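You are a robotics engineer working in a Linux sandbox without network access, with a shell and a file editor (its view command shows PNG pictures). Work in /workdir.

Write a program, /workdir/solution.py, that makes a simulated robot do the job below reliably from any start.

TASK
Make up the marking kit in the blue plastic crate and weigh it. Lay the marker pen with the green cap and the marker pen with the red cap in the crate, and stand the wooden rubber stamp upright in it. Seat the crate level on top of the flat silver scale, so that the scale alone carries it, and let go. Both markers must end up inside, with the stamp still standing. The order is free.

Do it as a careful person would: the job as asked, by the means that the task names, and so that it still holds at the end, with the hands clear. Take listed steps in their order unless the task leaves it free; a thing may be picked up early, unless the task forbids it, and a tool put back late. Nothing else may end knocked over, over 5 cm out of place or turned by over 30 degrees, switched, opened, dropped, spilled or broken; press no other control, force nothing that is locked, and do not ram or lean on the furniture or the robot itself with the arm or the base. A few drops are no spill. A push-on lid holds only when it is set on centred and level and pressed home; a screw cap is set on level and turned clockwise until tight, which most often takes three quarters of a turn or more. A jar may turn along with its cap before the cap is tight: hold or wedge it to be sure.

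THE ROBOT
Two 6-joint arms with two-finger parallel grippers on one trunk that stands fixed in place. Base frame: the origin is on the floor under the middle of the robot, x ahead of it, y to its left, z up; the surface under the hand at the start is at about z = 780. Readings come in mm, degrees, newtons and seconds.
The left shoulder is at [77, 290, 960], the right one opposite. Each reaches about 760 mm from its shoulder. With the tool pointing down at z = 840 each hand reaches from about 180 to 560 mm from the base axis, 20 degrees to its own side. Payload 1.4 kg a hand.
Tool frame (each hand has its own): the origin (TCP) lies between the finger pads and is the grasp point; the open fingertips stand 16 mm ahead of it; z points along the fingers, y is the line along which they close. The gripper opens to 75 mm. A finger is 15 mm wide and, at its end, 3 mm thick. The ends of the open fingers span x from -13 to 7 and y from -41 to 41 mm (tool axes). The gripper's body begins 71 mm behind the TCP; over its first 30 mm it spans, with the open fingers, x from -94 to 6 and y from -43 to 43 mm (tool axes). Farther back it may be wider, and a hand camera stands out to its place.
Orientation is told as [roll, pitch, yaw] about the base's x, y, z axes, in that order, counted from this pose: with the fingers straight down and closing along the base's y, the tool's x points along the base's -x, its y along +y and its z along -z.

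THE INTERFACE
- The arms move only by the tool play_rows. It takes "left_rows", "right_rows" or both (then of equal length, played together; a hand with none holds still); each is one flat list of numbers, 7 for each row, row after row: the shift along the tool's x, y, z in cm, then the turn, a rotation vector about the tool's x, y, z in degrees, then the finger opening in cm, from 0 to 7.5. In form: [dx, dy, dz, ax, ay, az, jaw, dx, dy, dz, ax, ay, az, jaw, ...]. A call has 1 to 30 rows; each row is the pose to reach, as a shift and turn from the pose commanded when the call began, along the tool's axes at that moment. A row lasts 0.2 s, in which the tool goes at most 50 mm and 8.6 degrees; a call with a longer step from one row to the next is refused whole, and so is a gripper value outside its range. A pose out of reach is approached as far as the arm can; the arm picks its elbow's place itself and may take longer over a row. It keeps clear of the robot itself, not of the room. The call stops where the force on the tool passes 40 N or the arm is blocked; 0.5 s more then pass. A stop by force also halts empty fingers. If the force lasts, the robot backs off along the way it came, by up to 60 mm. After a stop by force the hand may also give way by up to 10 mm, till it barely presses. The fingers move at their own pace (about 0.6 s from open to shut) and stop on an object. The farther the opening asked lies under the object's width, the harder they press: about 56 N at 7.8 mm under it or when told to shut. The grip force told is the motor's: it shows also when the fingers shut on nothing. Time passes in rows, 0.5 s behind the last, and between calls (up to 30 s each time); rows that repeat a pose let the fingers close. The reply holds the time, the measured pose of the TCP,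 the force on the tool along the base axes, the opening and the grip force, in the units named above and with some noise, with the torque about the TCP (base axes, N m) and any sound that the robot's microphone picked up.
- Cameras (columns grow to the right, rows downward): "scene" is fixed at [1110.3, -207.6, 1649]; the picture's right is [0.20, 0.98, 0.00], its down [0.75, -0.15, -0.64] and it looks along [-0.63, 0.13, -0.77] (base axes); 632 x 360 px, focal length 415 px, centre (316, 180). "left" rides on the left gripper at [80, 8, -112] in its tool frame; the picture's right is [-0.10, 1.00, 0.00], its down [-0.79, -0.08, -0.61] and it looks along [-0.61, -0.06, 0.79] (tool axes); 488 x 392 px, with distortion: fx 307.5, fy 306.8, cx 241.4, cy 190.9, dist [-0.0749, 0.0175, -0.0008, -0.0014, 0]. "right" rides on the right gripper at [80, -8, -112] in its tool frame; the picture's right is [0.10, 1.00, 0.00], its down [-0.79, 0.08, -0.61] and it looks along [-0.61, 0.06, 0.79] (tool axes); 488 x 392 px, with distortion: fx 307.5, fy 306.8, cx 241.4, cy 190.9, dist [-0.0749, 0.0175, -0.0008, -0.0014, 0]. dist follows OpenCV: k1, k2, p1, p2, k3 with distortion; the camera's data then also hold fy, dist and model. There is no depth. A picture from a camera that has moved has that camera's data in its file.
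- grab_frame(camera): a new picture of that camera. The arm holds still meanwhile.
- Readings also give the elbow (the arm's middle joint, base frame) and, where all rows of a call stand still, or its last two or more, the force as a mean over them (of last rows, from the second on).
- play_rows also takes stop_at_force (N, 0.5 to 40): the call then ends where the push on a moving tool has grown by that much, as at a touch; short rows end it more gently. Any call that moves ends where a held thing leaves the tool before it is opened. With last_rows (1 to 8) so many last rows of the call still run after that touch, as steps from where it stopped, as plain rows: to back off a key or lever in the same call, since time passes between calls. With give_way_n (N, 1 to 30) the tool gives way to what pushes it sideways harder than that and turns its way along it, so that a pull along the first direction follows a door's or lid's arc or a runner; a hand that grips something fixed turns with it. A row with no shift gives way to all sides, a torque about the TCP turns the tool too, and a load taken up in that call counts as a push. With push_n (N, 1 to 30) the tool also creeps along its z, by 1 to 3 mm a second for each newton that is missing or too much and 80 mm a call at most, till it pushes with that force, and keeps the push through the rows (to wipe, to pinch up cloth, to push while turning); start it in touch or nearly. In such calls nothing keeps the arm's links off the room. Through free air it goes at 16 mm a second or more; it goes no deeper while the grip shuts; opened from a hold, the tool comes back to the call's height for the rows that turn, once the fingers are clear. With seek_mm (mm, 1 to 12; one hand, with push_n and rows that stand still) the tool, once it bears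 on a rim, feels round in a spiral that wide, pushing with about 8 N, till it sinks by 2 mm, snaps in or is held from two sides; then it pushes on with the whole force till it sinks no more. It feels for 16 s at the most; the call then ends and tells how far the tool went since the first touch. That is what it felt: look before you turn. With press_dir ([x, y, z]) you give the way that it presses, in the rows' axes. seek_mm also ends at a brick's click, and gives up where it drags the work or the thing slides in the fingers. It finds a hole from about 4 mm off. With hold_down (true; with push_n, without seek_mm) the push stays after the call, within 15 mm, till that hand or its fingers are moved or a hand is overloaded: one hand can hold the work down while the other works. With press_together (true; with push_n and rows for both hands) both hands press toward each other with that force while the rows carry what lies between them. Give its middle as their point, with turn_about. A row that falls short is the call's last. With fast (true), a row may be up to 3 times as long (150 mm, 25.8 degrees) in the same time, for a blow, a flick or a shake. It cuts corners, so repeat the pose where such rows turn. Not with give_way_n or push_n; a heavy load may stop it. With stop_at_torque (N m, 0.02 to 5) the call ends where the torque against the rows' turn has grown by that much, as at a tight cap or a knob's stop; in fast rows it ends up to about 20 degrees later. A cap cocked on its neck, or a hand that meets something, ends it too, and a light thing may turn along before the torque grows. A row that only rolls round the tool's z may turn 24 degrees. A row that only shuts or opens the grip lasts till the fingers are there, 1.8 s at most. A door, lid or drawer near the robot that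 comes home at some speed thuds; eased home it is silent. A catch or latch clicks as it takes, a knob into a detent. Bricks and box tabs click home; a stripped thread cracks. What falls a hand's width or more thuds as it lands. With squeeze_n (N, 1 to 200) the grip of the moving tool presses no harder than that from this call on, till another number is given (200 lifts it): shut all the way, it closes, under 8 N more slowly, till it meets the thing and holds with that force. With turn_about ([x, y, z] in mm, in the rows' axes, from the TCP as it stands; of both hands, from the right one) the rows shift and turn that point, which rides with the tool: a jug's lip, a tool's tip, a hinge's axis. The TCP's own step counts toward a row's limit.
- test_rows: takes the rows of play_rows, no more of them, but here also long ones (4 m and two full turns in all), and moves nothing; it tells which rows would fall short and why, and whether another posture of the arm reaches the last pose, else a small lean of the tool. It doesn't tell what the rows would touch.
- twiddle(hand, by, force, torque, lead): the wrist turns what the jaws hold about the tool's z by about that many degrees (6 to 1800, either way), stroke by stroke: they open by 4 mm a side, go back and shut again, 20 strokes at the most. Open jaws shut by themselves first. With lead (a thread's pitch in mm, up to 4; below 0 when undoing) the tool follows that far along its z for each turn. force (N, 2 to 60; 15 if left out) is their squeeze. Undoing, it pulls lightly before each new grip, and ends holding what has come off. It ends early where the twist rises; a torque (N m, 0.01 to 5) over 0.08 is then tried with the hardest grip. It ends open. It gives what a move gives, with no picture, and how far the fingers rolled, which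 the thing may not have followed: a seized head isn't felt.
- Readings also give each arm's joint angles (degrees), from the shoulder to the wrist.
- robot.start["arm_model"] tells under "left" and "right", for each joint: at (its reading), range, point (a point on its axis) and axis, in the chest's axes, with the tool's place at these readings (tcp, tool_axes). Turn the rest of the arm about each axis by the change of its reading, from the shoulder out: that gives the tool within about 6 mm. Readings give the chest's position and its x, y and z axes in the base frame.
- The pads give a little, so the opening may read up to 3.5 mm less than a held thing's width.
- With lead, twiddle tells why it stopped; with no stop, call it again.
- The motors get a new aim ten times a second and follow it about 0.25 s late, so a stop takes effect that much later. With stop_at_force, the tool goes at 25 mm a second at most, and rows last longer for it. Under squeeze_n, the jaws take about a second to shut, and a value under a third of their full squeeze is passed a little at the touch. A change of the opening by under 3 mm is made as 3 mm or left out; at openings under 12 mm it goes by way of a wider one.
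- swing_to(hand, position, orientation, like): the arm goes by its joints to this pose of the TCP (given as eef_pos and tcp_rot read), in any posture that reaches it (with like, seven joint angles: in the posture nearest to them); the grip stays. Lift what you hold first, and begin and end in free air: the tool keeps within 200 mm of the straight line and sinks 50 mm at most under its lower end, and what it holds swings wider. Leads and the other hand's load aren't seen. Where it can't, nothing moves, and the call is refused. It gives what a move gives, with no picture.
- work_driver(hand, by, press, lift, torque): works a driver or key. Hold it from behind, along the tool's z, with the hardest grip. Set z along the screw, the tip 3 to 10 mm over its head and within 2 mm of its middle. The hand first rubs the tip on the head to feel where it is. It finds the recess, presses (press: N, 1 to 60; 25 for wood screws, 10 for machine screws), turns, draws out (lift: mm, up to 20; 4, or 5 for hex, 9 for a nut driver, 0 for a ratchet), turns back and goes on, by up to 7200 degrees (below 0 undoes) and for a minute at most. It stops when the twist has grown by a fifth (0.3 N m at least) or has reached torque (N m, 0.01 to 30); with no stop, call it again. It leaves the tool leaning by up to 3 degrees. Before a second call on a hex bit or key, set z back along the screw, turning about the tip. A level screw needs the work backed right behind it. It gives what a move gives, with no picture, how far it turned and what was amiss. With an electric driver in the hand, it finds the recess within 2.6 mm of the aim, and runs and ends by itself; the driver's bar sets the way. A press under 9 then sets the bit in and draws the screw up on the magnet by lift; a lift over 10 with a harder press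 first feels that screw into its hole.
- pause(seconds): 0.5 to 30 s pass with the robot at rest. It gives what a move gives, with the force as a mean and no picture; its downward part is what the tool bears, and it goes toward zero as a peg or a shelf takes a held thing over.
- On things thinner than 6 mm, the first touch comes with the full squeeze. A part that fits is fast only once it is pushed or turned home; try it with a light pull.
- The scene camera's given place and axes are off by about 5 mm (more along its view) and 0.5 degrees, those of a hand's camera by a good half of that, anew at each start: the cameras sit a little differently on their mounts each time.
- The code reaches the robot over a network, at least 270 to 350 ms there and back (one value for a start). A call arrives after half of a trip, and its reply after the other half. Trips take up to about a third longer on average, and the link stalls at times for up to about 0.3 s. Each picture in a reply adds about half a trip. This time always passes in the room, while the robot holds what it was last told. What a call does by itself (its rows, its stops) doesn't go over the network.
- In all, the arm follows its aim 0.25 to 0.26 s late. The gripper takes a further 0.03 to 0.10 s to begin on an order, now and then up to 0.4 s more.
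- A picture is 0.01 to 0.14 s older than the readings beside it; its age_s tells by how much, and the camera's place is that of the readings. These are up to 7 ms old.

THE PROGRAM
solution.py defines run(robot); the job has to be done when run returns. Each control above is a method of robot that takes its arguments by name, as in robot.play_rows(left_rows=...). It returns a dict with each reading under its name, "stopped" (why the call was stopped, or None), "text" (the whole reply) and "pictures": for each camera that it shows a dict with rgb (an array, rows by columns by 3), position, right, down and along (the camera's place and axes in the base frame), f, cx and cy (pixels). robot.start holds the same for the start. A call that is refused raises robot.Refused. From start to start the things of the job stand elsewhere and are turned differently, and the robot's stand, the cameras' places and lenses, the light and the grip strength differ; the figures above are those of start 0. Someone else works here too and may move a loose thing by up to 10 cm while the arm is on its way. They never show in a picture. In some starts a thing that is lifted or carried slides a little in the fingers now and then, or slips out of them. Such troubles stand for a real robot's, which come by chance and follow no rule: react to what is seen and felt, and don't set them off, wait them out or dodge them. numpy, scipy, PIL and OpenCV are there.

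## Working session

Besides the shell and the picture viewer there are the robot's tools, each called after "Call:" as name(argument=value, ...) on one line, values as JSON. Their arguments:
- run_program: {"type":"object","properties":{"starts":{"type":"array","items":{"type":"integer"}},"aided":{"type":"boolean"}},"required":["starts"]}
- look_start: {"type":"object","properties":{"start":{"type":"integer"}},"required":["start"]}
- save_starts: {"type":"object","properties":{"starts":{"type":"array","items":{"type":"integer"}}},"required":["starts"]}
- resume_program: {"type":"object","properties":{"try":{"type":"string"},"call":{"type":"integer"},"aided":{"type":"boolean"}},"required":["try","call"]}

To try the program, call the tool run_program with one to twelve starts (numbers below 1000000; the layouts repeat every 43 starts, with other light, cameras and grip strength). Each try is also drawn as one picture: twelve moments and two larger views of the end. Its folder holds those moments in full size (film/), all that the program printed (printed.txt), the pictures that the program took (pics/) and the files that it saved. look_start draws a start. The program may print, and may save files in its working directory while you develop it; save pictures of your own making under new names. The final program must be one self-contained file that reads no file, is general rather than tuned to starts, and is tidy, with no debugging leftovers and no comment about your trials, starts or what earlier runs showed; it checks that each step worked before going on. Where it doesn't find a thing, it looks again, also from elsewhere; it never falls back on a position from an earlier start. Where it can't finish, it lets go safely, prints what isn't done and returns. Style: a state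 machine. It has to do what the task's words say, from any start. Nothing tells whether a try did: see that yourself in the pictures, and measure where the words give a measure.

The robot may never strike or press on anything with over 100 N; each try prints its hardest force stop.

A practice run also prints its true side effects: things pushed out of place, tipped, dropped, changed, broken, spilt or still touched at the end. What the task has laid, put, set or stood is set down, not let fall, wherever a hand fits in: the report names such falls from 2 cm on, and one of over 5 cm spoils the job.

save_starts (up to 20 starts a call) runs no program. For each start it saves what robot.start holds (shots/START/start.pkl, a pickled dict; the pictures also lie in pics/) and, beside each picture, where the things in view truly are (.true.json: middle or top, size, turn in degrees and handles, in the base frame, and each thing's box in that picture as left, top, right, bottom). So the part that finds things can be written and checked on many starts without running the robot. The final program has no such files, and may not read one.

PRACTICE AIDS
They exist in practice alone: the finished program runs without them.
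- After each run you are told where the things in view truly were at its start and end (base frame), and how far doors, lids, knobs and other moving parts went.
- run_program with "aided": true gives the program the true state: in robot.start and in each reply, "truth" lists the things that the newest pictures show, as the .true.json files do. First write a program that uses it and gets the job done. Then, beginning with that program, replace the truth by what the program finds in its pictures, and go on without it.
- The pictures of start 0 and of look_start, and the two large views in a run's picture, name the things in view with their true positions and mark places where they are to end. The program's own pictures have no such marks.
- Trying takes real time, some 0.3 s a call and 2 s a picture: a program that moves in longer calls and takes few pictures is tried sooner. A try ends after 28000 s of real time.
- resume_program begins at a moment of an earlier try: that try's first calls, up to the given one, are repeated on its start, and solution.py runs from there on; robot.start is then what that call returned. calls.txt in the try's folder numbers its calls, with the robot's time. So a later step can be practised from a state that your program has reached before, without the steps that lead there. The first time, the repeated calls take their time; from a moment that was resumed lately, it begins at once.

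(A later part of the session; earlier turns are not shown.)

```bash
cd /workdir; cat src/c_motion.py src/d_plan.py
```

```text
# ---------------------------------------------------------------- the arms

SIDES, OTHER = {'left': 1, 'right': -1}, {'left': 'right', 'right': 'left'}
FINGERS_DOWN = np.diag([-1.0, 1.0, -1.0])
UPPER_ARM, FOREARM, FOREARM_CRANK = 264.0, float(np.hypot(245, 60)), float(np.arctan2(60, 245))
SHOULDER_OUT, WRIST_LINK, WRIST_TO_TCP = 20.0, 74.0, np.array([44.0, 0.0, 166.3])
LOWEST, HIGHEST = rad([-100, -60, 25, -80, 25, -113]), rad([100, 112, 160, 85, 155, 113])
FINGERTIP, WIDE_OPEN = 16.0, 75.0
WRIST_SAG = rad(3.5)
OUT_OF_REACH = 'out of reach'
NO_LOAD = np.zeros((0, 4))


def shoulder(side):
    return np.array([60.0, 300.0 * SIDES[side], 960.0])


def tool_axes(yaw, roll, pitch):
    """Fingers down, pitched about their closing line, rolled and then turned."""
    return turn('z', yaw) @ turn('x', roll) @ turn('y', pitch) @ FINGERS_DOWN


def arm_plane(heading):
    """The normal of the plane that the arm works in, and its directions by their angle below the level."""
    out = np.stack([np.cos(heading), np.sin(heading), 0 * heading], -1)
    return np.cross(UP, out), lambda dip: out * np.cos(dip)[..., None] - UP * np.sin(dip)[..., None]


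def forward(side, joints):
    """Tool place, tool axes and balls (middles, radii) round the arm for a stack of joint angles."""
    heading, lean, bend, nod, swivel, spin = np.moveaxis(joints, -1, 0)
    normal, direction = arm_plane(heading)
    dip = lean + bend - np.pi / 2
    elbow = shoulder(side) + SHOULDER_OUT * direction(0 * dip) + UPPER_ARM * direction(lean - np.pi / 2)
    wrist = elbow + FOREARM * direction(dip - FOREARM_CRANK)
    link, under = direction(dip + nod), direction(dip + nod + np.pi / 2)
    z = link * np.sin(swivel)[..., None] + normal * np.cos(swivel)[..., None]
    x = under * np.cos(spin)[..., None] + np.cross(z, under) * np.sin(spin)[..., None]
    axes = np.stack([x, np.cross(z, x), z], -1)
    knuckle = wrist + WRIST_LINK * link
    middles = [knuckle - 65 * under + 5 * link, wrist, elbow] + [wrist - back * direction(dip) for back in (60, 120, 180)]
    return knuckle + axes @ WRIST_TO_TCP, axes, (np.stack(middles, -2), np.array([40.0, 42, 45, 30, 30, 30]))


def inverse(side, place, axes):
    """Joint angles for a stack of tool poses, and the least angle left to a joint's limit (below 0: out of reach)."""
    x, z = axes[..., 0], axes[..., 2]
    knuckle = place - axes @ WRIST_TO_TCP - shoulder(side)
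    heading = np.arctan2(knuckle[..., 1], knuckle[..., 0])
    normal, direction = arm_plane(heading)
    out = direction(0 * heading)
    dip = np.arctan2(-z[..., 2], (z * out).sum(-1))
    wrist = knuckle - WRIST_LINK * direction(dip) - SHOULDER_OUT * out
    span = np.linalg.norm(wrist, axis=-1)
    fold = np.arccos(np.clip((span ** 2 - UPPER_ARM ** 2 - FOREARM ** 2) / (2 * UPPER_ARM * FOREARM), -1, 1))
    lean = (np.arctan2((wrist * out).sum(-1), wrist[..., 2])
            - np.arctan2(FOREARM * np.sin(fold), UPPER_ARM + FOREARM * np.cos(fold)))
    bend = fold + FOREARM_CRANK
    under = direction(dip + np.pi / 2)
    spin = np.arctan2((x * np.cross(z, under)).sum(-1), (x * under).sum(-1))
    swivel = np.arccos(np.clip((z * normal).sum(-1), -1, 1))
    joints = np.stack([heading, lean, bend, dip - lean - bend + np.pi / 2, swivel, spin], -1)
    stretch = rad(0.6) * (UPPER_ARM + FOREARM - 8 - span)
    return joints, np.minimum(np.minimum(joints - LOWEST, HIGHEST - joints).min(-1), stretch)


def hand_balls(side, jaw):
    """Balls (x, y, z, radius) round the hand in its tool frame; the first four are the fingertips."""
    finger = [(-6, 1.5, 12, 4), (2, 1.5, 12, 4), (-4, 3, -8, 9), (-8, 7, -30, 13), (-8, 12, -56, 15),
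              (-35, 10, -57, 14), (-60, 10, -64, 12), (-85, 8, -66, 12)]
    balls = [(x, sign * (jaw / 2 + y), z, radius) for x, y, z, radius in finger for sign in (1, -1)]
    balls += [(x, y, -84, 19) for x in (-12, -45, -78) for y in (-28, 0, 28)]
    balls += [(-44, 0, -120, 32), (-44, 0, -160, 34), (20, 0, -118, 10), (50, 0, -115, 10), (82, 8 * SIDES[side], -114, 21)]
    return np.array(balls, float)


def body_balls(side, joints, jaw, load=NO_LOAD):
    """Middles and radii of the balls round the load, the hand and the arm, in that order."""
    place, axes, (middles, radii) = forward(side, joints)
    balls = np.vstack([load, hand_balls(side, jaw)])
    on_tool = place[..., None, :] + balls[:, :3] @ np.swapaxes(axes, -1, -2)
    return np.concatenate([on_tool, middles], -2), np.concatenate([balls[:, 3], radii])


def gaps(middles, radii, boxes):
    """For each ball, its distance from the nearest box."""
    least = np.full(middles.shape[:-1], 200.0)
    for box in boxes:
        least = np.minimum(least, box.distance(middles.reshape(-1, 3)).reshape(least.shape))
    return least - radii


def plan_way(side, start, goal, boxes, jaw, load=NO_LOAD):
    """Joint angles at the corners of a way that keeps clear of the boxes and the table, or None."""
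    shares = np.linspace(0, 1, 11)[1:, None]
    weights = np.array([2.5, 2.5, 2, 1.2, 1, 0.6])

    def clearance(joints):
        middles, radii = body_balls(side, joints, jaw, load)
        return np.minimum(gaps(middles, radii, boxes), middles[..., 2] - radii - TABLE + 10).min(-1)

    def judge(vias):
        ends = np.ones((len(vias), 1, 1))
        corners = np.concatenate([start * ends, vias, goal * ends], 1)
        legs = np.diff(corners, axis=1)
        free = clearance(corners[:, :-1, None] + shares * legs[:, :, None])
        lengths = np.linalg.norm(legs * weights, axis=-1)
        crowding = (np.maximum(45 - free, 0) / 20) ** 3
        return (lengths * (1 + 3 * crowding.mean(-1))).sum(-1) + crowding.max((1, 2)), free.min((1, 2))

    seeds = []
    for first, last in rad(grid([0, 10, 20, 32, 45], [0, 10, 20, 32, 45])):
        a, b = start - first * np.eye(6)[1], goal - last * np.eye(6)[1]
        seeds.append([a, (a + b) / 2, b])
    vias = np.clip(seeds, LOWEST, HIGHEST)
    wanted = min(35.0, clearance(start) - 2, clearance(goal) - 2)
    random = np.random.default_rng(0)
    for attempt in range(16):
        costs, least = judge(vias)
        order = np.argsort(costs)
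        best, free = vias[order[0]], least[order[0]]
        if free >= wanted and (attempt >= 4 or free >= 35):
            break
        noise = random.normal(size=(80, 3, 6)) * (random.random((80, 3, 1)) < 0.6) * 0.3 * 0.88 ** attempt / weights
        vias = np.vstack([best[None], np.clip(vias[order[random.integers(6, size=80)]] + noise, LOWEST, HIGHEST)])
    return np.vstack([start, best, goal]) if free >= min(wanted - 3, 8) else None


class Setback(Exception):
    """A step did not work; the job takes a new look and goes on from there."""


class Arm:
    """One arm. Its soft joints leave the pose that is read off the commanded aim, and the true pose sags below that."""

    def __init__(self, robot, side):
        self.robot, self.side = robot, side
        self.note(robot.start)
        self.aim = self.read
        self.jaw = min(self.width, WIDE_OPEN)
        self.load = NO_LOAD

    def note(self, reply):
        axes = Rotation.from_euler('xyz', reply[f'{self.side}_tcp_rot'], degrees=True).as_matrix() @ FINGERS_DOWN
        self.read = Pose(np.array(reply[f'{self.side}_eef_pos'], float), axes)
        sag = Rotation.from_rotvec(WRIST_SAG * np.cross(UP, axes[:, 2])).as_matrix()
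        wrist = self.read.to_base(-200 * UP)
        self.pose = Pose(wrist + sag @ (self.read.p - wrist), sag @ axes)
        self.width = max(float(reply[f'{self.side}_gripper_width']), 0.0)
        self.joints = inverse(self.side, self.read.p, self.read.R)[0]

    def play(self, aims, **options):
        """Go through aims, given in the base frame. Returns why the arm stopped, or None."""
        for first in range(0, len(aims), 30):
            rows = []
            for aim in aims[first:first + 30]:
                step = self.aim.inverse() @ aim
                rows += [*step.p / 10, *Rotation.from_matrix(step.R).as_rotvec(degrees=True), self.jaw / 10]
            reply = self.robot.play_rows(**{f'{self.side}_rows': [float(v) for v in rows]}, **options)
            self.note(reply)
            if reply['stopped'] or OUT_OF_REACH in reply['text']:
                self.aim = self.read
                return reply['stopped'] or OUT_OF_REACH
            self.aim = aim
        return None

    def follow(self, aims):
        stopped = aims and self.play(self.aim.line_to(aims[0], 40.0, rad(8)) + aims[1:])
        if stopped and (stopped != OUT_OF_REACH or np.linalg.norm(self.read.p - aims[-1].p) > 25):
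            raise Setback(f'the {self.side} arm was stopped: {stopped}')

    def move(self, aim, step=20.0):
        self.follow(self.aim.line_to(aim, step))

    def shift(self, by, step=10.0):
        """Move from where the tool is, whatever it was pressing on."""
        self.move(self.read.shifted(by), step)

    def ease(self):
        """Stop pressing on whatever the tool touches."""
        self.move(self.read, 8)

    def nudge(self, goal, step=20.0):
        """Change the aim by what the tool lacks of a pose."""
        self.move(Pose(self.aim.p + goal.p - self.pose.p, goal.R @ self.pose.R.T @ self.aim.R), step)

    def set_jaw(self, jaw, **options):
        self.jaw = jaw
        self.play([self.aim] * (4 if jaw == 0 else 2), **options)

    def settle_at(self, pose):
        """Name a nearby pose outright, so that the aim is known exactly again."""
        angles = Rotation.from_matrix(pose.R @ FINGERS_DOWN).as_euler('xyz', degrees=True)
        self.note(self.robot.swing_to(hand=self.side, position=pose.p.tolist(), orientation=angles.tolist()))
        self.aim = pose

    def way_to(self, goal, boxes):
        """Poses on a way to another pose that is clear of the boxes."""
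        joints = inverse(self.side, goal.p, goal.R)[0]
        corners = plan_way(self.side, self.joints, joints, boxes, max(self.width, self.jaw), self.load)
        if corners is None:
            raise Setback(f'there is no free way for the {self.side} arm')
        poses = []
        for a, b in zip(corners, corners[1:]):
            places, axes, _ = forward(self.side, np.linspace(a, b, 41))
            spins = Rotation.from_matrix(np.swapaxes(axes[:-1], 1, 2) @ axes[1:]).magnitude()
            count = int(40 * max(np.linalg.norm(np.diff(places, axis=0), axis=1).max() / 32, spins.max() / rad(7))) + 1
            poses += map(Pose, *forward(self.side, np.linspace(a, b, count + 1)[1:])[:2])
        return poses

    def reach(self, goal, boxes):
        self.follow(self.way_to(goal, boxes))

    def look(self):
        """A picture of the hand's camera, with the hand's own parts marked as unseen."""
        view = View(self.robot.grab_frame(camera=self.side)['pictures'][self.side])
        view.pose = self.pose @ self.read.inverse() @ view.pose
        finger = np.vstack([grid([-9, 8], [-1.5, 5], [17]), grid([-45, 6], [-1.5, 30], [-60])]) + [0, self.width / 2, 0]
        parts = [finger, finger * [1, -1, 1], grid([-95, 6], [-68, 68], [-59, -110])]
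        view.hidden = view.draw([self.pose.to_base(part) for part in parts])
        return view


# ---------------------------------------------------------------- planning

PAD, KNOB_PAD = np.array([-2.0, 0.0, 7.0]), np.array([-3.0, 0.0, 1.0])
DRAW_LEAN, SEAT_LEAN = rad(11), rad(8)


class Thing:
    """A part of the kit: where it is or seems to be, and its pose in the crate once it is there."""

    def __init__(self, name):
        self.name = name
        self.pose = self.in_crate = None
        self.fell = False
        self.score = self.tries = self.relays = 0

    @property
    def sure(self):
        return self.score > self.sure_score

    @property
    def upright(self):
        return self.pose.R[2, 2] > 0.9

    @property
    def packed(self):
        return self.in_crate is not None and self.upright

    def fits(self, width):
        return self.widths[0] < width < self.widths[1]

    def middle(self, pose):
        return pose.to_base(self.shape[:, :3].mean(0))

    def balls(self, pose):
        return np.column_stack([pose.to_base(self.shape[:, :3]), self.shape[:, 3]])


class Pen(Thing):
    """A marker, named by its cap's colour. Its pose is that of its middle."""
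    shape = grid(np.linspace(-59, 59, 8), [0], [0], [PEN_RADIUS])
    widths, jaw, hover, reach, sure_score = (12, 25), 44.0, 70.0, 640.0, 0.45
    rise, rake_height, grip, grip_span, most_roll = PEN_RADIUS, 3.0, np.zeros(3), 40.0, rad(28)
    landings = [(Pose(np.zeros(3), turn('x', rad(roll))), (roll / 25) ** 2) for roll in range(-27, 28, 9)]
    rests = []

    @property
    def title(self):
        return f'the {self.name} marker'

    def box(self):
        return Box(self.pose, np.array([PEN_HALF, PEN_RADIUS, PEN_RADIUS]))

    def retreat(self, axes):
        """The shift that frees open fingers, with these axes, from the thing."""
        return 45 * UP

    def blobs(self, view):
        return view.blobs(self.name, 20, 2500)

    def fit(self, view, pixel, floor):
        return fit_pen(view, pixel, self.name, floor)

    def grasps(self, side, boxes):
        return flank_grasps(side, self, boxes)

    def levelled(self, hold):
        """A pose in the tool frame that the thing has as good as the given one, and that suits a set-down."""
        return hold @ Pose(np.zeros(3), turn('x', np.arctan2(hold.R[2, 1], -hold.R[2, 2])))


class Stamp(Thing):
    """The rubber stamp. Its pose is that of the middle of its sole."""
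    title = 'the stamp'
    shape = np.array([[0, 0, KNOB_HEIGHT, KNOB_RADIUS], [-17, 0, 14, 18], [17, 0, 14, 18], [0, 0, 34, 9]])
    widths, jaw, hover, sure_score = (25, 39), WIDE_OPEN, 105.0, 0.62
    rise, rake_height, grip, grip_span, most_roll = 0.0, 7.0, 11 * UP, 8.0, rad(20)
    landings = [(Pose(UP * half * abs(np.sin(rad(lean))), turn(axis, rad(lean))), (lean / easy) ** 2)
                for axis, half, easy, leans in (('y', 31, 10, (-33, -22, -11, 0, 11, 22, 33)), ('x', 16, 5, (-16, -8, 8, 16)))
                for lean in leans]
    rests = [(pose, 18.0) for rest, pose in STAMP_RESTS.items() if rest != 'upright']

    @property
    def reach(self):
        return 550.0 if self.in_crate is None else 440.0

    def box(self):
        return Box.standing(self.pose, [31, KNOB_RADIUS], KNOB_HEIGHT + KNOB_RADIUS)

    def retreat(self, axes):
        return -self.hover * axes[..., 2]

    def blobs(self, view):
        return view.blobs('wood', 120, 9000)

    def fit(self, view, pixel, floor):
        upright, *others = (fit_stamp(view, pixel, floor, rest) for rest in STAMP_RESTS)
        lying = max(others, key=lambda fit: fit[1])
        return lying if lying[1] > upright[1] + 0.04 else upright

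    def grasps(self, side, boxes):
        return (flank_grasps(side, self, boxes) if self.upright else []) + knob_grasps(side, self, boxes)

    def levelled(self, hold):
        return hold


@dataclass
class Choice:
    """A tool pose with its cost, the pose that the thing has with it, and the grip's force."""
    cost: float = np.inf
    tool: Pose = None
    thing: Pose = None
    squeeze: float = 40.0


def crate_walls(crate):
    (long, wide), half = CRATE_HALF, CRATE_WALL / 2
    return [Box.standing(crate @ Pose(sign * np.array(middle)), size, CRATE_HEIGHT) for sign in (1, -1)
            for middle, size in (([long - half, 0, 0], [half, wide]), ([0, wide - half, 0], [long, half]))]


def rate(side, places, axes, backs, boxes, ground, jaw, load=NO_LOAD, room=40.0, least=6.0):
    """The cost of tool poses and of the straight ways back from them: near joint limits, boxes or the ground."""
    stops = places + np.multiply.outer([0, 0.5, 1], np.broadcast_to(backs, places.shape))
    joints, slack = inverse(side, stops, np.broadcast_to(axes, stops.shape + (3,)))
    slack = slack.min(0)
    costs = np.full(len(places), np.inf)
    able = slack > 0
    if able.any():
        middles, radii = body_balls(side, joints[:, able], jaw, load)
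        free = gaps(middles, radii, boxes)
        ends = len(load) + 6
        height = (middles[0, :, ends:, 2] - radii[ends:]).min(-1) - ground
        tips, body = free[..., :ends].min((0, 2)), free[..., ends:].min((0, 2))
        cost = (3 * ramp(tips, 0.7 * room, 0) ** 2 + 16 * ramp(tips, 9, -4) ** 2 + 8 * ramp(body, room, 0) ** 2
                + 4 * ramp(height, 22, 0) ** 2 + 1.5 * ramp(slack[able], rad(14), 0) ** 2)
        costs[able] = np.where((tips > -4) & (body > least) & (height > 6), cost, np.inf)
    return costs


def best_of_each(kinds, costs):
    """For each kind that has a finite cost, the index of its least."""
    return [np.where(kinds == kind, costs, np.inf).argmin() for kind in np.unique(kinds[np.isfinite(costs)])]


def flank_grasps(side, thing, boxes):
    """The best grasp across a marker, or across the stamp's block, for each pitch of the fingers along it."""
    along, aside, flip, skew, roll, pitch = grid(
        thing.grip_span * np.linspace(-1, 1, 5), [-6, 0, 6], [0, np.pi], rad([-24, -12, 0, 12, 24]),
        thing.most_roll * np.linspace(-1, 1, 9), rad(np.arange(-45, 31, 7.5))).T
    yaw = thing.pose.yaw + flip + skew
    axes = tool_axes(yaw, roll, pitch)
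    grips = thing.grip + np.outer(along, [1, 0, 0])
    places = thing.pose.to_base(grips + np.outer(aside, [0, 1, 0])) - axes @ PAD
    costs = (1.6 * (along / thing.grip_span) ** 2 + (skew / rad(14)) ** 2 * (1 + (pitch / rad(25)) ** 2)
             + (aside / 8) ** 2 + 2.4 * (roll / thing.most_roll) ** 2 + (pitch / rad(35)) ** 2
             + rate(side, places, axes, -thing.hover * axes[..., 2], boxes, thing.pose.p[2] - thing.rise, thing.jaw))
    grasps = []
    for i in best_of_each(pitch, costs):
        tool = Pose(places[i], axes[i])
        held = turn('z', yaw[i]) @ turn('x', roll[i]) @ turn('z', flip[i])
        grasps.append(Choice(costs[i], tool, Pose(tool.to_base(PAD) - held @ grips[i], held)))
    return grasps


def knob_grasps(side, stamp, boxes):
    """The best grasp of the stamp's knob, which is the less firm hold, for each slant of the fingers to its handle."""
    yaw, roll, pitch = grid(rad(np.arange(0, 360, 10)), rad(np.arange(-32, 33, 8)), rad(np.arange(-48, 49, 8))).T
    axes = tool_axes(yaw, roll, pitch)
    knob = stamp.pose.to_base(UP * KNOB_HEIGHT)
    handle = stamp.pose.R[:, 2] @ axes
    aside, slant = np.arcsin(handle[:, 1]), np.arctan2(handle[:, 0], -handle[:, 2])
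    places = knob - 6 * stamp.pose.R[:, 2] - axes @ KNOB_PAD
    ground = min(stamp.pose.p[2], knob[2] - KNOB_RADIUS)
    costs = (14 + (aside / rad(18)) ** 2 + (roll / rad(22)) ** 2 + (pitch / rad(35)) ** 2
             + rate(side, places, axes, -stamp.hover * axes[..., 2], boxes, ground, stamp.jaw, least=13))
    costs[(np.abs(aside) > rad(25)) | (slant < -rad(145)) | (slant > rad(105))] = np.inf
    kinds = 100 * np.round(aside / rad(16)) + np.round(slant / rad(10))
    return [Choice(costs[i], Pose(places[i], axes[i]), stamp.pose, 20.0) for i in best_of_each(kinds, costs)]


@dataclass
class Room:
    """Where a thing may be set down: spots (x, y, z, yaw) and landings (poses on a spot), each with its cost."""
    spots: np.ndarray
    costs: np.ndarray
    landings: list


def plan_set_down(side, thing, hold, room, boxes, most=np.inf):
    """The best way, below a cost, to set down a thing that is held at a pose in the tool frame.

    A stamp that stays lying should point its knob at the arm, which can then stand it up.
    """
    best = Choice()
    middles, spins = room.spots[:, :3] + UP * thing.rise, turn('z', room.spots[:, 3])
    pointing_away = 1 + (unit(middles - shoulder(side)) * spins[:, :, 0]).sum(-1)
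    for landing, extra in sorted(room.landings, key=lambda option: option[1]):
        if extra < min(best.cost, most):
            tool, lying = landing @ thing.levelled(hold).inverse(), landing.R[2, 2] < 0.5
            places, axes = middles + spins @ tool.p, spins @ tool.R
            costs = extra + room.costs + 4 * lying * pointing_away + rate(
                side, places, axes, thing.retreat(axes), boxes, room.spots[0, 2], thing.jaw - 8, thing.balls(hold), 45, 14)
            i = costs.argmin()
            if costs[i] < best.cost:
                spot = Pose(middles[i], spins[i])
                best = Choice(costs[i], Pose(places[i], axes[i]), spot @ landing if lying else spot)
    return best


def plan_transfer(side, thing, room, boxes):
    """The best grasp that allows the thing to be set down, with the cost of both, and that set-down."""
    best, best_landing = Choice(), Choice()
    for grasp in sorted(thing.grasps(side, boxes), key=lambda choice: choice.cost):
        if grasp.cost < best.cost:
            landing = plan_set_down(side, thing, grasp.tool.inverse() @ grasp.thing, room, boxes, best.cost - grasp.cost)
            grasp.cost += landing.cost
            if grasp.cost < best.cost:
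                best, best_landing = grasp, landing
    return best, best_landing


def plan_rake(side, taker, thing, floor, boxes, near_edge):
    """A pose of one arm's shut fingers behind a thing, and the push that frees it or brings it nearer to the taker."""
    balls = thing.balls(thing.pose)
    centres, radii, middle = balls[:, :3], balls[:, 3], thing.middle(thing.pose)

    def awkwardness(push):
        distance = np.linalg.norm((middle + push - shoulder(taker))[:2])
        return (max(distance - 420, 0) / 55) ** 2 + (max(50 - gaps(centres + push, radii, boxes).min(), 0) / 25) ** 2

    best, best_push = Choice(), None
    yaw, roll, pitch = grid(rad(np.arange(0, 360, 15)), rad(np.arange(-60, 61, 6)), rad(np.arange(-48, 49, 8))).T
    axes = tool_axes(yaw, roll, pitch)
    free = min(gaps(centres, radii, boxes).min() - 1, 15)
    for heading, length in grid(rad(np.arange(0, 360, 22.5)), [70, 130]):
        along, across, _ = turn('z', heading).T
        push = length * along
        if (gaps(centres + np.multiply.outer([0.3, 0.6, 1], push)[:, None], radii, boxes).min() < free
                or awkwardness(push) > awkwardness(0) - 0.3 or middle[0] + push[0] < min(near_edge + 100, middle[0])):
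            continue
        in_line = np.abs((centres - middle) @ across) < radii + 10
        extent = ((middle - centres) @ along + radii)[in_line].max()
        places = at_height((middle - (extent + 24) * along)[:2], floor + thing.rake_height) - FINGERTIP * axes[..., 2]
        costs = sum(rate(side, places, axes, back, boxes, floor, 0.0) for back in (45 * UP, push))
        costs += (np.arccos(-axes[:, 2, 2]) / rad(22)) ** 2 + (extent / 28) ** 2 + awkwardness(push)
        i = costs.argmin()
        if costs[i] < best.cost:
            best, best_push = Choice(costs[i], Pose(places[i], axes[i])), push
    return best, best_push


def plan_look(side, point, boxes, walls):
    """A tool pose from which the hand's camera sees a point, past the fingers and the crate's walls."""
    yaw, roll, pitch, distance = grid(
        rad(np.arange(-150, 151, 15)), rad([-30, -15, 0, 15, 30]), rad(np.arange(-50, 21, 10)), [260, 320, 390, 470]).T
    axes = tool_axes(yaw, roll, pitch)
    sight = axes @ unit(np.array([-0.34, 0, 0.94]))
    places = point - distance[:, None] * sight - axes @ [80, 8 * SIDES[side], -112]
    line = point - np.arange(40, 300, 15)[:, None, None] * sight
    costs = ((np.arccos(-sight[:, 2]) / rad(30)) ** 2 + ((distance - 260) / 150) ** 2 + (roll / rad(40)) ** 2
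             + 6 * ramp(gaps(line, 0, walls).min(0), 35, 0) ** 2
             + rate(side, places, axes, np.zeros(3), boxes, TABLE + 60, WIDE_OPEN, room=70, least=30))
    i = costs.argmin()
    return Choice(costs[i], Pose(places[i], axes[i]))


def support_margin(scale, points):
    """How far points lie inside the outline of the scale."""
    return (SCALE_HALF - np.abs(scale.to_local(at_height(points, TABLE))[..., :2])).min(-1)


def parcel_gap(stands, parcels):
    """For a stack of crate stands, the distance of the crate's foot from the nearest parcel."""
    foot = spread(stands, at_height(outline(CRATE_HALF, 14, 20)[0], 0), TABLE + 40)
    return gaps(foot, 0, parcels).min(-1)


def seat_for_crate(scale, parcels, yaw_now):
    """The stand on the scale that is nearest to its middle and leaves room to the parcels."""
    dx, dy, yaw = grid(np.arange(-45, 1, 5), np.arange(0, 61, 5), rad([-6, -3, 0, 3, 6])).T
    stands = np.stack([scale.p[0] + dx, scale.p[1] + dy, yaw, 0 * yaw], -1)
    far = ramp(scale.p[0], 550, 750)
    costs = (((dx + 25 * far) / 25) ** 2 + ((dy - 10) / 30) ** 2 + (yaw / rad(4)) ** 2 + ((yaw - yaw_now) / rad(12)) ** 2
             + (np.maximum(28 - parcel_gap(stands, parcels), 0) / 7) ** 2
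             + (np.maximum(60 - support_margin(scale, stands[:, :2]), 0) / 8) ** 2)
    return stands[costs.argmin()]


def drawn_stand(stand, seat, share):
    """The crate's stand, with its right side raised, at a share of the way to its seat."""
    between = stand + share * (seat - stand)
    between[3] = np.interp(np.linalg.norm(seat[:2] - between[:2]), [0, 70], [SEAT_LEAN, DRAW_LEAN])
    return between


def overreach(stands, loads):
    """How far crate stands lie beyond the easy reach of the arms for their loads, which are (side, thing)."""
    return np.max([np.linalg.norm(stands[..., :2] - shoulder(side)[:2], axis=-1) - thing.reach
                   for side, thing in loads], axis=0)


def stand_within_reach(stand, loads, boxes, near_edge):
    """A stand nearer to the robot, that the crate can be slid to without meeting anything."""
    dx, dy, yaw = grid(np.arange(-200, 1, 10), np.arange(-30, 61, 10), [0, -stand[2] / 2, -stand[2]]).T
    stands = stand + np.stack([dx, dy, yaw, 0 * yaw], -1)
    rim = at_height(outline(CRATE_HALF, 14, 15)[0], 0)
    free = np.min([gaps(spread(stand + share * (stands - stand), rim, TABLE + 9), 0, boxes) for share in (0.4, 0.7, 1)], (0, 2))
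    costs = ((np.maximum(overreach(stands, loads) + 15, 0) / 20) ** 2 + (dx / 150) ** 2 + (dy / 40) ** 2
             + (stands[:, 2] / rad(12)) ** 2 + (np.maximum(40 - free, 0) / 10) ** 2
             + (np.maximum(near_edge + 80 - stands[:, 0], 0) / 5) ** 2)
    return stands[costs.argmin()]


def wall_retreat(axes):
    """The shift that takes open fingers, with these axes, off a wall of the crate."""
    return -70 * unit(axes[..., 2] - UP)


def plan_crate_grip(side, stand, seat, scale, boxes):
    """The tool's pose on the right wall, in the crate's frame, that serves for the whole way to the seat."""
    along, pitch, depth = grid(np.arange(-160, 41, 10), rad(np.arange(-60, -4, 5)), [18, 25, 32]).T
    local_axes = tool_axes(0 * pitch, 0 * pitch, pitch)
    local = np.stack([along, np.full_like(along, CRATE_WALL / 2 - CRATE_HALF[1]), CRATE_HEIGHT - depth], -1)
    balls = hand_balls(side, WIDE_OPEN)
    free = gaps(local[:, None] + balls[:, :3] @ np.swapaxes(local_axes, 1, 2), balls[:, 3], crate_walls(Pose(np.zeros(3))))
    free = free.min(-1)
    costs = np.where(free > 2, (along / 90) ** 2 + ((depth - 28) / 12) ** 2 + 3 * ramp(free, 18, 0) ** 2, np.inf)
    for crate in (crate_pose(stand, scale), crate_pose(seat, scale)):
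        axes = crate.R @ local_axes
        costs += rate(side, crate.to_base(local), axes, wall_retreat(axes), boxes, TABLE, WIDE_OPEN)
    for share in (0, 0.5, 1):
        crate = crate_pose(drawn_stand(stand, seat, share), scale)
        costs += rate(side, crate.to_base(local), crate.R @ local_axes, 12 * UP, boxes, TABLE, CRATE_WALL)
    i = costs.argmin()
    return Choice(costs[i], Pose(local[i], local_axes[i]))
```

```bash
cd /workdir; cat src/e_job.py
```

```text
# ---------------------------------------------------------------- the job

ROBOT_PLATE = Box(Pose(np.array([60.0, 0.0, 865.0])), np.array([110.0, 440.0, 30.0]))
PARKED = {side: Pose(*forward(side, rad([40 * sign, -25, 105, 75, 90, 0]))[:2]) for side, sign in SIDES.items()}
YAWS = rad(np.arange(0, 360, 15))
CRATE_SPOTS = grid(np.arange(-140, 61, 20), np.arange(-100, 101, 20), [CRATE_FLOOR], YAWS)
BEST_SPOTS = {'green': (0, -55), 'red': (-100, -15), 'stamp': (-10, 55)}
EASY = 6.0
MOST_TRIES, MOST_RELAYS, MOST_GRIPS, MOST_SETBACKS, MOST_STEPS = 14, 4, 7, 16, 220


def backed(tool, distance):
    return tool @ Pose(-distance * UP)


@dataclass
class Sighting:
    pose: Pose = None
    score: float = 0.0
    inside: bool = False


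def best_sighting(sightings):
    return max((seen for seen in sightings if seen.score > 0.25), key=lambda seen: seen.score, default=Sighting())


class Job:
    """The state machine: each state is a method that returns the next state."""

    def __init__(self, robot):
        self.robot = robot
        self.arms = {side: Arm(robot, side) for side in SIDES}
        self.things = [Pen('green'), Pen('red'), Stamp('stamp')]
        self.stand = self.scale = self.goal = None
        self.parcels = []
        self.near_edge, self.left_edge = np.inf, -np.inf
        self.side = self.arm = self.thing = self.plan = self.hold = None
        self.into_crate = self.to_scale = self.checked = False
        self.setbacks = self.crate_grips = 0

    def run(self):
        state = self.begin
        for _ in range(MOST_STEPS):
            try:
                state = state()
            except (Setback, self.robot.Refused) as trouble:
                print(f'Setback in {state.__name__}: {trouble}')
                self.setbacks += 1
                state = self.recover if self.setbacks < MOST_SETBACKS else self.finish
            if state is None:
                return
        self.finish()

    # ---- what is known

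    @property
    def crate(self):
        return crate_pose(self.stand, self.scale)

    @property
    def seated(self):
        return (self.stand is not None and self.scale is not None and abs(self.stand[3]) < rad(3)
                and support_margin(self.scale, self.stand[:2]) > 45 and parcel_gap(self.stand[None], self.parcels)[0] > 4)

    @property
    def waiting(self):
        return [thing for thing in self.things if (thing.fell or not thing.packed) and thing.tries < MOST_TRIES]

    def over_crate(self, place, margin=-CRATE_WALL):
        return bool((np.abs(self.crate.to_local(place)[:2]) < CRATE_HALF + margin).all())

    def floor_at(self, place, inside):
        if inside:
            return self.crate.to_base([*self.crate.to_local(place)[:2], CRATE_FLOOR])[2]
        return TABLE + SCALE_HEIGHT * (self.scale is not None and support_margin(self.scale, place[:2]) > 0)

    def fixtures(self):
        """The robot's plate, the scale, the parcels, and the part of the bench that is not known to be clear."""
        boxes = [ROBOT_PLATE] + self.parcels
        if self.scale is not None:
            boxes.append(Box.standing(self.scale, SCALE_HALF, SCALE_HEIGHT))
        if np.isfinite(self.left_edge):
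            boxes += [Box.standing(Pose.flat(760, self.left_edge + beyond + 200, TABLE), [250, 200], height)
                      for beyond, height in ((75, 105), (200, 230))]
        return boxes

    def obstacles(self, without=None):
        walls = crate_walls(self.crate) if self.stand is not None else []
        return self.fixtures() + walls + [t.box() for t in self.things if t.pose is not None and t is not without]

    def side_for(self, place):
        return 'left' if place[1] > np.clip(self.stand[1], -60, 60) else 'right'

    # ---- looking

    def overview(self, reply=None):
        """A picture of the scene camera, with what the arms cover marked as unseen."""
        view = View((reply or self.robot.grab_frame(camera='scene'))['pictures']['scene'])
        for side, arm in self.arms.items():
            view.hide(*body_balls(side, arm.joints, arm.width, arm.load))
        return view

    def find_crate(self, view, held_lean=None):
        """Bring the crate's stand up to date. Returns how far it lies from the one known before."""
        stand = fit_crate(view, self.scale, held_lean or 0.0, self.stand)
        if stand is not None and held_lean is None and (lean := resting_lean(stand, self.scale)):
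            stand = fit_crate(view, self.scale, lean, stand)
        if stand is None:
            raise Setback('the crate is not in sight')
        change = np.inf if self.stand is None else np.linalg.norm((stand - self.stand)[:3] * [1, 1, 200])
        self.stand = stand
        for thing in self.things:
            if thing.in_crate is not None:
                thing.pose = self.crate @ thing.in_crate
        return change

    def find_scale(self, view):
        """Bring the scale and the parcel beside it up to date; if the crate should cover it, it has to show clearly."""
        crate = Box.standing(self.crate, CRATE_HALF, CRATE_HEIGHT)
        covered = self.scale is not None and crate.distance(self.scale.p + 30 * UP) < 70
        middle = np.array([620.0, -270, TABLE]) if self.scale is None else self.scale.p - [0, 150 * covered, 0]
        scale, score = fit_plate(view, SCALE_HALF, TABLE + SCALE_HEIGHT, middle, 270 if self.scale is None else 160, crate)
        if score > (0.48 if covered else 0.36):
            self.scale = scale
            label, score = fit_plate(view, LABEL_HALF, TABLE + PARCEL_HEIGHT, scale.p + [100, -250, 0], 150, crate, bright=True)
            if score > 0.3:
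                self.parcels = [Box.standing(label, PARCEL_HALF, PARCEL_HEIGHT)]
            elif not self.parcels:
                self.parcels = [Box.standing(Pose.flat(*scale.p[:2] + [100, -210], TABLE), PARCEL_HALF, PARCEL_HEIGHT)]

    def spot(self, thing, view):
        """A thing as a picture shows it, on whatever carries it there."""
        eye, rim = view.pose.p, self.crate.p[2] + CRATE_HEIGHT
        sightings = []
        for pixel in thing.blobs(view):
            place = view.on_plane(pixel, TABLE + 30)[0]
            entry = eye + np.clip((eye[2] - rim) / (eye[2] - place[2]), 0, 1) * (place - eye)
            inside = self.over_crate(place) or self.over_crate(entry)
            if len(sightings) < 4 and (not inside or self.over_crate(place, 50)):
                sightings.append(Sighting(*thing.fit(view, pixel, self.floor_at(place, inside)), inside))
        return best_sighting(sightings)

    def record(self, thing, seen):
        thing.pose, thing.score = seen.pose or thing.pose, seen.score
        thing.in_crate = self.crate.inverse() @ seen.pose if thing.sure and seen.inside else None
        if thing.sure and not seen.inside:
            if not thing.fell:
                self.near_edge = min(self.near_edge, seen.pose.p[0])
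            if seen.pose.p[0] > 470:
                self.left_edge = max(self.left_edge, thing.balls(seen.pose)[:, 1].max() + (0 if thing.fell else 9))

    def look_at(self, point):
        """A hand camera's picture of a point, or None if no hand can take one."""
        side = self.side_for(point)
        choice = plan_look(side, point, self.obstacles(), crate_walls(self.crate))
        if not np.isfinite(choice.cost):
            return None
        arm = self.take_turn(side)
        arm.reach(choice.tool, self.obstacles())
        return arm.look()

    # ---- moving

    def park(self, arm):
        if np.linalg.norm(arm.pose.p - PARKED[arm.side].p) > 60:
            arm.reach(PARKED[arm.side], self.obstacles())
            arm.settle_at(PARKED[arm.side])

    def take_turn(self, side):
        """Clear the other arm away and give the work to this one."""
        self.park(self.arms[OTHER[side]])
        self.arm = self.arms[side]
        return self.arm

    def room_for(self, side, thing, into_crate):
        """Where a thing may go: across the crate, or on the bench near the arm and in line with it."""
        if into_crate:
            spots = np.column_stack([self.crate.to_base(CRATE_SPOTS[:, :3]), CRATE_SPOTS[:, 3] + self.stand[2]])
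            costs = ((CRATE_SPOTS[:, :2] - BEST_SPOTS[thing.name]) ** 2).sum(-1) / 90 ** 2 + np.cos(CRATE_SPOTS[:, 3]) ** 2 / 2
            return Room(spots, costs, thing.landings)
        across = self.stand[1] + SIDES[side] * np.arange(240, 421, 30)
        spots = grid(max(self.near_edge + 50, 400) + np.arange(0, 121, 30), across, [TABLE], YAWS)
        x, y = (spots[:, :2] - shoulder(side)[:2]).T
        costs = ((np.hypot(x, y) - 380) / 110) ** 2 + np.sin(spots[:, 3] - np.arctan2(y, x)) ** 2
        return Room(spots, costs, thing.landings + thing.rests)

    def options(self, thing):
        """Ways to move a thing, as (grasp, side, into the crate): straight in, or first to a handier place."""
        def transfer(side, what, into_crate):
            return plan_transfer(side, what, self.room_for(side, thing, into_crate), self.obstacles(thing))

        near = self.side_for(thing.pose.p)
        for side in (near, OTHER[near]):
            yield transfer(side, thing, True)[0], side, True
        if thing.relays < MOST_RELAYS:
            grasp, landing = transfer(near, thing, False)
            if np.isfinite(grasp.cost):
                moved = copy.copy(thing)
                moved.pose = landing.thing
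                grasp.cost = 2 + 0.8 * grasp.cost + min(transfer(near, moved, True)[0].cost, 20)
                yield grasp, near, False

    def close_in(self, arm, thing, tool):
        """Near a tool pose by stages, keeping it true to the thing as the hand's camera sees it.

        Returns the corrected pose, or None if the thing is not where it was planned for.
        """
        planned = thing.pose
        for distance in (thing.hover - 38, 17):
            seen = self.spot(thing, arm.look())
            if seen.pose is None:
                thing.score = 0
                return None
            change = seen.pose @ planned.inverse()
            now = Pose(seen.pose.p, turn('z', wrap(change.yaw, np.pi if thing.upright else 2 * np.pi)) @ planned.R)
            tool, planned = now @ planned.inverse() @ tool, now
            if (change.R[2, 2] < 0.95 or np.linalg.norm(now.p - thing.pose.p) > 45 or now.angle_to(thing.pose) > rad(20)
                    or inverse(arm.side, tool.p, tool.R)[1] < 0):
                self.record(thing, seen)
                return None
            arm.nudge(backed(tool, distance), 12)
        thing.pose = planned
        return tool

    def take_hold(self, arm, tool, loose, squeeze):
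        """Go down to a tool pose and grip without pressing; a slanted hand goes the last bit with narrowed fingers."""
        last_bit = abs(tool.R[2, 1]) * (arm.jaw - loose) / 2
        arm.nudge(tool.shifted((last_bit - 5) * UP), 6)
        if last_bit > 2:
            arm.ease()
            arm.set_jaw(loose, squeeze_n=squeeze)
            arm.shift(-(last_bit + 6) * UP, 5)
        arm.ease()
        arm.set_jaw(0.0, squeeze_n=squeeze)

    # ---- states: getting to know the bench

    def begin(self):
        self.find_crate(self.overview(self.robot.start))
        self.near_edge, self.left_edge = self.stand[0] - 170, self.stand[1] + 230
        return self.survey

    def survey(self):
        for arm in self.arms.values():
            self.park(arm)
        view = self.overview()
        self.find_crate(view)
        self.find_scale(view)
        for thing in self.things:
            if thing.in_crate is None:
                seen = self.spot(thing, view)
                moved = (thing.sure and seen.score > thing.sure_score
                         and np.linalg.norm(thing.middle(seen.pose) - thing.middle(thing.pose)) > 35)
                if moved or seen.score > thing.score:
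                    self.record(thing, seen)
        return self.choose

    def search(self):
        """Look for the thing with the hand cameras: where it seemed to be, then round the crate and in it."""
        thing = self.thing
        first = -1 if thing.name == 'green' else 1
        beside = [(x, sign * y, 0) for sign in (first, -first) for x, y in ((-150, 260), (50, 260), (-60, 400))]
        points = list(self.crate.to_base(beside[:3] + [(-70, 0, 0), (80, 0, 0)] + beside[3:] + [(-270, 0, 0)]))
        for point in ([thing.pose.p] if thing.pose is not None else []) + points:
            view = self.look_at(point)
            seen = self.spot(thing, view) if view else Sighting()
            if seen.score > thing.sure_score:
                self.record(thing, seen)
                return self.choose
        thing.tries += 5
        raise Setback(f'{thing.title} is not to be found')

    def search_scale(self):
        for point in self.crate.to_base([(0, -320, 0), (-100, -380, 0), (80, -380, 0)]):
            view = self.look_at(point)
            if view:
                self.find_scale(view)
            if self.scale is not None:
                return self.choose
        raise Setback('the scale is not to be found')

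    def choose(self):
        """Decide what comes next: a search, a thing to move, or the crate."""
        if self.scale is None:
            return self.search_scale
        waiting = self.waiting
        for self.thing in waiting:
            if not self.thing.sure:
                return self.search
        if not waiting:
            if self.seated or self.crate_grips >= MOST_GRIPS:
                return self.finish if self.checked else self.check_kit
            self.to_scale, self.goal = True, seat_for_crate(self.scale, self.parcels, self.stand[2])
            return self.grip_crate
        loads = [(self.side_for(thing.pose.p), thing) for thing in waiting]
        if overreach(self.stand, loads) > 35 and self.crate_grips < 3 and not self.to_scale:
            self.goal = stand_within_reach(self.stand, loads, self.fixtures() + [t.box() for t in waiting], self.near_edge)
            if overreach(self.goal, loads) < overreach(self.stand, loads) - 20:
                return self.grip_crate
        return self.choose_thing

    def choose_thing(self):
        """Take the first thing that can be moved, the easiest way there is."""
        self.checked = False
        for self.thing in self.waiting:
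            self.plan = Choice()
            for choice, side, into_crate in self.options(self.thing):
                if choice.cost < self.plan.cost:
                    self.plan, self.side, self.into_crate = choice, side, into_crate
                if choice.cost < EASY:
                    break
            if np.isfinite(self.plan.cost):
                self.thing.tries += 1
                return self.pick
        self.thing = self.waiting[0]
        self.thing.tries += 2
        return self.rake

    # ---- states: the markers and the stamp

    def rake(self):
        """Push a thing that no grasp reaches to a handier place with the shut fingers."""
        thing = self.thing
        near, floor = self.side_for(thing.pose.p), self.floor_at(thing.pose.p, thing.in_crate is not None)
        for side in (near, OTHER[near]):
            choice, push = plan_rake(side, near, thing, floor, self.obstacles(thing), self.near_edge)
            if push is not None:
                break
        else:
            thing.tries += 4
            raise Setback(f'{thing.title} is out of reach')
        arm = self.take_turn(side)
        arm.set_jaw(0.0, squeeze_n=20)
        arm.reach(choice.tool.shifted(45 * UP), self.obstacles())
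        arm.nudge(choice.tool, 8)
        thing.pose, thing.score = thing.pose.shifted(0.7 * push), 0
        arm.move(arm.aim.shifted(push), 6)
        arm.shift(55 * UP - 10 * unit(push), 20)
        thing.in_crate = None
        return self.survey

    def pick(self):
        thing, grasp = self.thing, self.plan
        arm = self.take_turn(self.side)
        arm.set_jaw(thing.jaw)
        arm.reach(backed(grasp.tool, thing.hover), self.obstacles())
        tool = self.close_in(arm, thing, grasp.tool)
        if tool is None:
            return self.choose
        self.take_hold(arm, tool, thing.widths[1] + 6, grasp.squeeze)
        if not thing.fits(arm.width):
            raise Setback(f'the fingers did not get {thing.title} ({arm.width:.0f} mm)')
        self.hold = arm.pose.inverse() @ (arm.pose @ grasp.tool.inverse() @ grasp.thing).shifted((tool.p - arm.pose.p) * UP)
        arm.load = thing.balls(self.hold)
        thing.pose = thing.in_crate = None
        thing.score = 0
        arm.shift(10 * UP - 45 * arm.pose.R[:, 2])
        return self.carry

    def carry(self):
        """Bring the held thing over its place, with a last look at the crate before the hand goes in."""
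        arm, thing = self.arm, self.thing
        self.plan = plan_set_down(arm.side, thing, self.hold, self.room_for(arm.side, thing, self.into_crate), self.obstacles())
        if not np.isfinite(self.plan.cost):
            raise Setback(f'there is no room to set down {thing.title}')
        way = arm.way_to(self.plan.tool.shifted(40 * UP), self.obstacles())
        outside = [i for i, pose in enumerate(way) if pose.p[2] > TABLE + CRATE_HEIGHT + 60] if self.into_crate else []
        if outside:
            arm.follow(way[:outside[-1] + 1])
            way = way[outside[-1] + 1:]
            if self.find_crate(self.overview()) > 15:
                return self.carry
        arm.follow(way)
        if not thing.fits(arm.width):
            raise Setback(f'{thing.title} has slipped')
        return self.set_down

    def set_down(self):
        arm, thing, tool = self.arm, self.thing, self.plan.tool
        arm.nudge(tool.shifted(14 * UP), 10)
        arm.nudge(tool.shifted(-5 * UP), 4)
        arm.load, thing.pose, thing.fell = NO_LOAD, self.plan.thing, False
        thing.relays += not self.into_crate
        arm.set_jaw(thing.jaw - 8)
        arm.shift(thing.retreat(tool.R))
        self.record(thing, self.spot(thing, arm.look()))
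        return self.survey

    # ---- states: the crate

    def grip_crate(self):
        """Pinch the crate's right wall."""
        self.crate_grips += 1
        self.checked = False
        arm = self.take_turn('right')
        grip = plan_crate_grip('right', self.stand, self.goal, self.scale, self.fixtures())
        if not np.isfinite(grip.cost):
            raise Setback('the crate is out of reach')
        tool = self.crate @ grip.tool
        arm.set_jaw(WIDE_OPEN)
        arm.reach(tool.shifted(wall_retreat(tool.R) + 10 * self.crate.R[:, 1]), self.obstacles())
        if self.find_crate(self.overview()) > 15:
            return self.survey
        rim = self.crate @ Pose(np.array([grip.tool.p[0], -CRATE_HALF[1], CRATE_HEIGHT]))
        seen, score = fit_rim(arm.look(), rim)
        if score > 0.4:
            tool = seen @ rim.inverse() @ tool
        for share in (0.7, 0.25, 0):
            arm.nudge(tool.shifted(share * wall_retreat(tool.R)), 8)
        arm.set_jaw(0.0, squeeze_n=200)
        if not 5 < arm.width < 18:
            raise Setback(f'the fingers did not get the wall of the crate ({arm.width:.0f} mm)')
        self.find_crate(self.overview())
        self.hold = self.crate.inverse() @ arm.pose
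        return self.raise_crate if self.to_scale else self.draw_crate

    def haul(self, stand, step):
        """Change the hand's aim by what the held crate lacks of a stand, and see where that has brought it."""
        arm, (_, _, yaw, lean) = self.arm, self.stand
        grip = crate_pose([*stand[:2], yaw, stand[3]], self.scale).to_base(self.hold.p)
        lack = grip - [*self.crate.to_base(self.hold.p)[:2], arm.pose.p[2]]
        twist = np.clip(0.7 * (stand[2] - yaw), -rad(4), rad(4)) * (arm.aim.angle_to(arm.read) < rad(10))
        spin = turn('z', yaw + twist) @ turn('x', lean - stand[3]) @ turn('z', -yaw)
        arm.move(Pose(arm.aim.p + lack, spin @ arm.aim.R), step)
        if not 5 < arm.width < 18:
            raise Setback('the crate has slipped')
        self.stand[3] = stand[3]
        self.find_crate(self.overview(), stand[3])
        return grip[2] - arm.pose.p[2]

    def raise_crate(self):
        """Tip the crate up till its right side is well above the scale."""
        for _ in range(4):
            if self.haul(drawn_stand(self.stand, self.goal, 0), 5) < 5:
                return self.draw_crate
        raise Setback('the crate does not come up')

    def draw_crate(self):
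        for _ in range(9):
            way = np.linalg.norm((self.goal - self.stand)[:2])
            if way < 13:
                break
            stand = drawn_stand(self.stand, self.goal, min(0.8 + way / 400, 75 / way))
            stand[2:] = self.goal[2], stand[3] * self.to_scale
            self.haul(stand, 8)
        return self.lower_crate

    def lower_crate(self):
        arm = self.arm
        for lean in rad([3, 0, 0]) if self.to_scale else []:
            lack = self.haul(np.append((self.stand + 0.7 * (self.goal - self.stand))[:3], lean), 3)
            if (lack > -4 and not lean) or arm.read.p[2] > arm.aim.p[2] + 4:
                break
        arm.ease()
        arm.set_jaw(WIDE_OPEN)
        arm.shift(wall_retreat(arm.pose.R))
        return self.survey

    # ---- states: the end

    def check_kit(self):
        """See that each thing is still in the seated crate as it should be."""
        views = []
        for thing in [thing for thing in reversed(self.things) if thing.packed]:
            seen = best_sighting(self.spot(thing, view) for view in views)
            if seen.score < thing.sure_score + 0.1:
                views.append(self.look_at(thing.pose.p) or self.overview())
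                seen = self.spot(thing, views[-1])
            self.record(thing, seen)
        self.checked = True
        return self.survey

    def recover(self):
        """Let go of whatever is held, get the hands clear, and look again."""
        if self.stand is None:
            return self.begin
        if self.arm is not None:
            self.let_go(self.arm)
        return self.survey

    def let_go(self, arm):
        """Lower a held thing till it touches, open the fingers and draw back."""
        if len(arm.load):
            thing, floor = self.thing, self.floor_at(arm.pose.p, self.over_crate(arm.pose.p))
            thing.pose, thing.fell = Pose.flat(*arm.pose.p[:2], floor), True
            if thing.fits(arm.width):
                lowest = min(arm.pose.to_base(arm.load[:, :3])[:, 2] - arm.load[:, 3])
                arm.play(arm.aim.line_to(arm.read.shifted((floor - lowest) * UP), 5), stop_at_force=20)
        arm.load = NO_LOAD
        arm.set_jaw(max(arm.jaw, 60.0))
        if arm.pose.p[2] < TABLE + CRATE_HEIGHT + 25:
            arm.play(arm.aim.line_to(arm.read.shifted(wall_retreat(arm.pose.R)), 10))

    def finish(self):
        for arm in self.arms.values():
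            try:
                if arm is self.arm and arm.jaw == 0:
                    self.let_go(arm)
                self.park(arm)
            except (Setback, self.robot.Refused) as trouble:
                print(f'The {arm.side} arm stays where it is: {trouble}')
        lacking = [f'{thing.title} is not in the crate as it should be' for thing in self.things if not thing.packed]
        lacking += [] if self.seated else ['the crate is not seated on the scale']
        print('Not done: ' + '; '.join(lacking) if lacking else 'Done: the kit is in the crate, and the crate on the scale.')


def run(robot):
    Job(robot).run()
```

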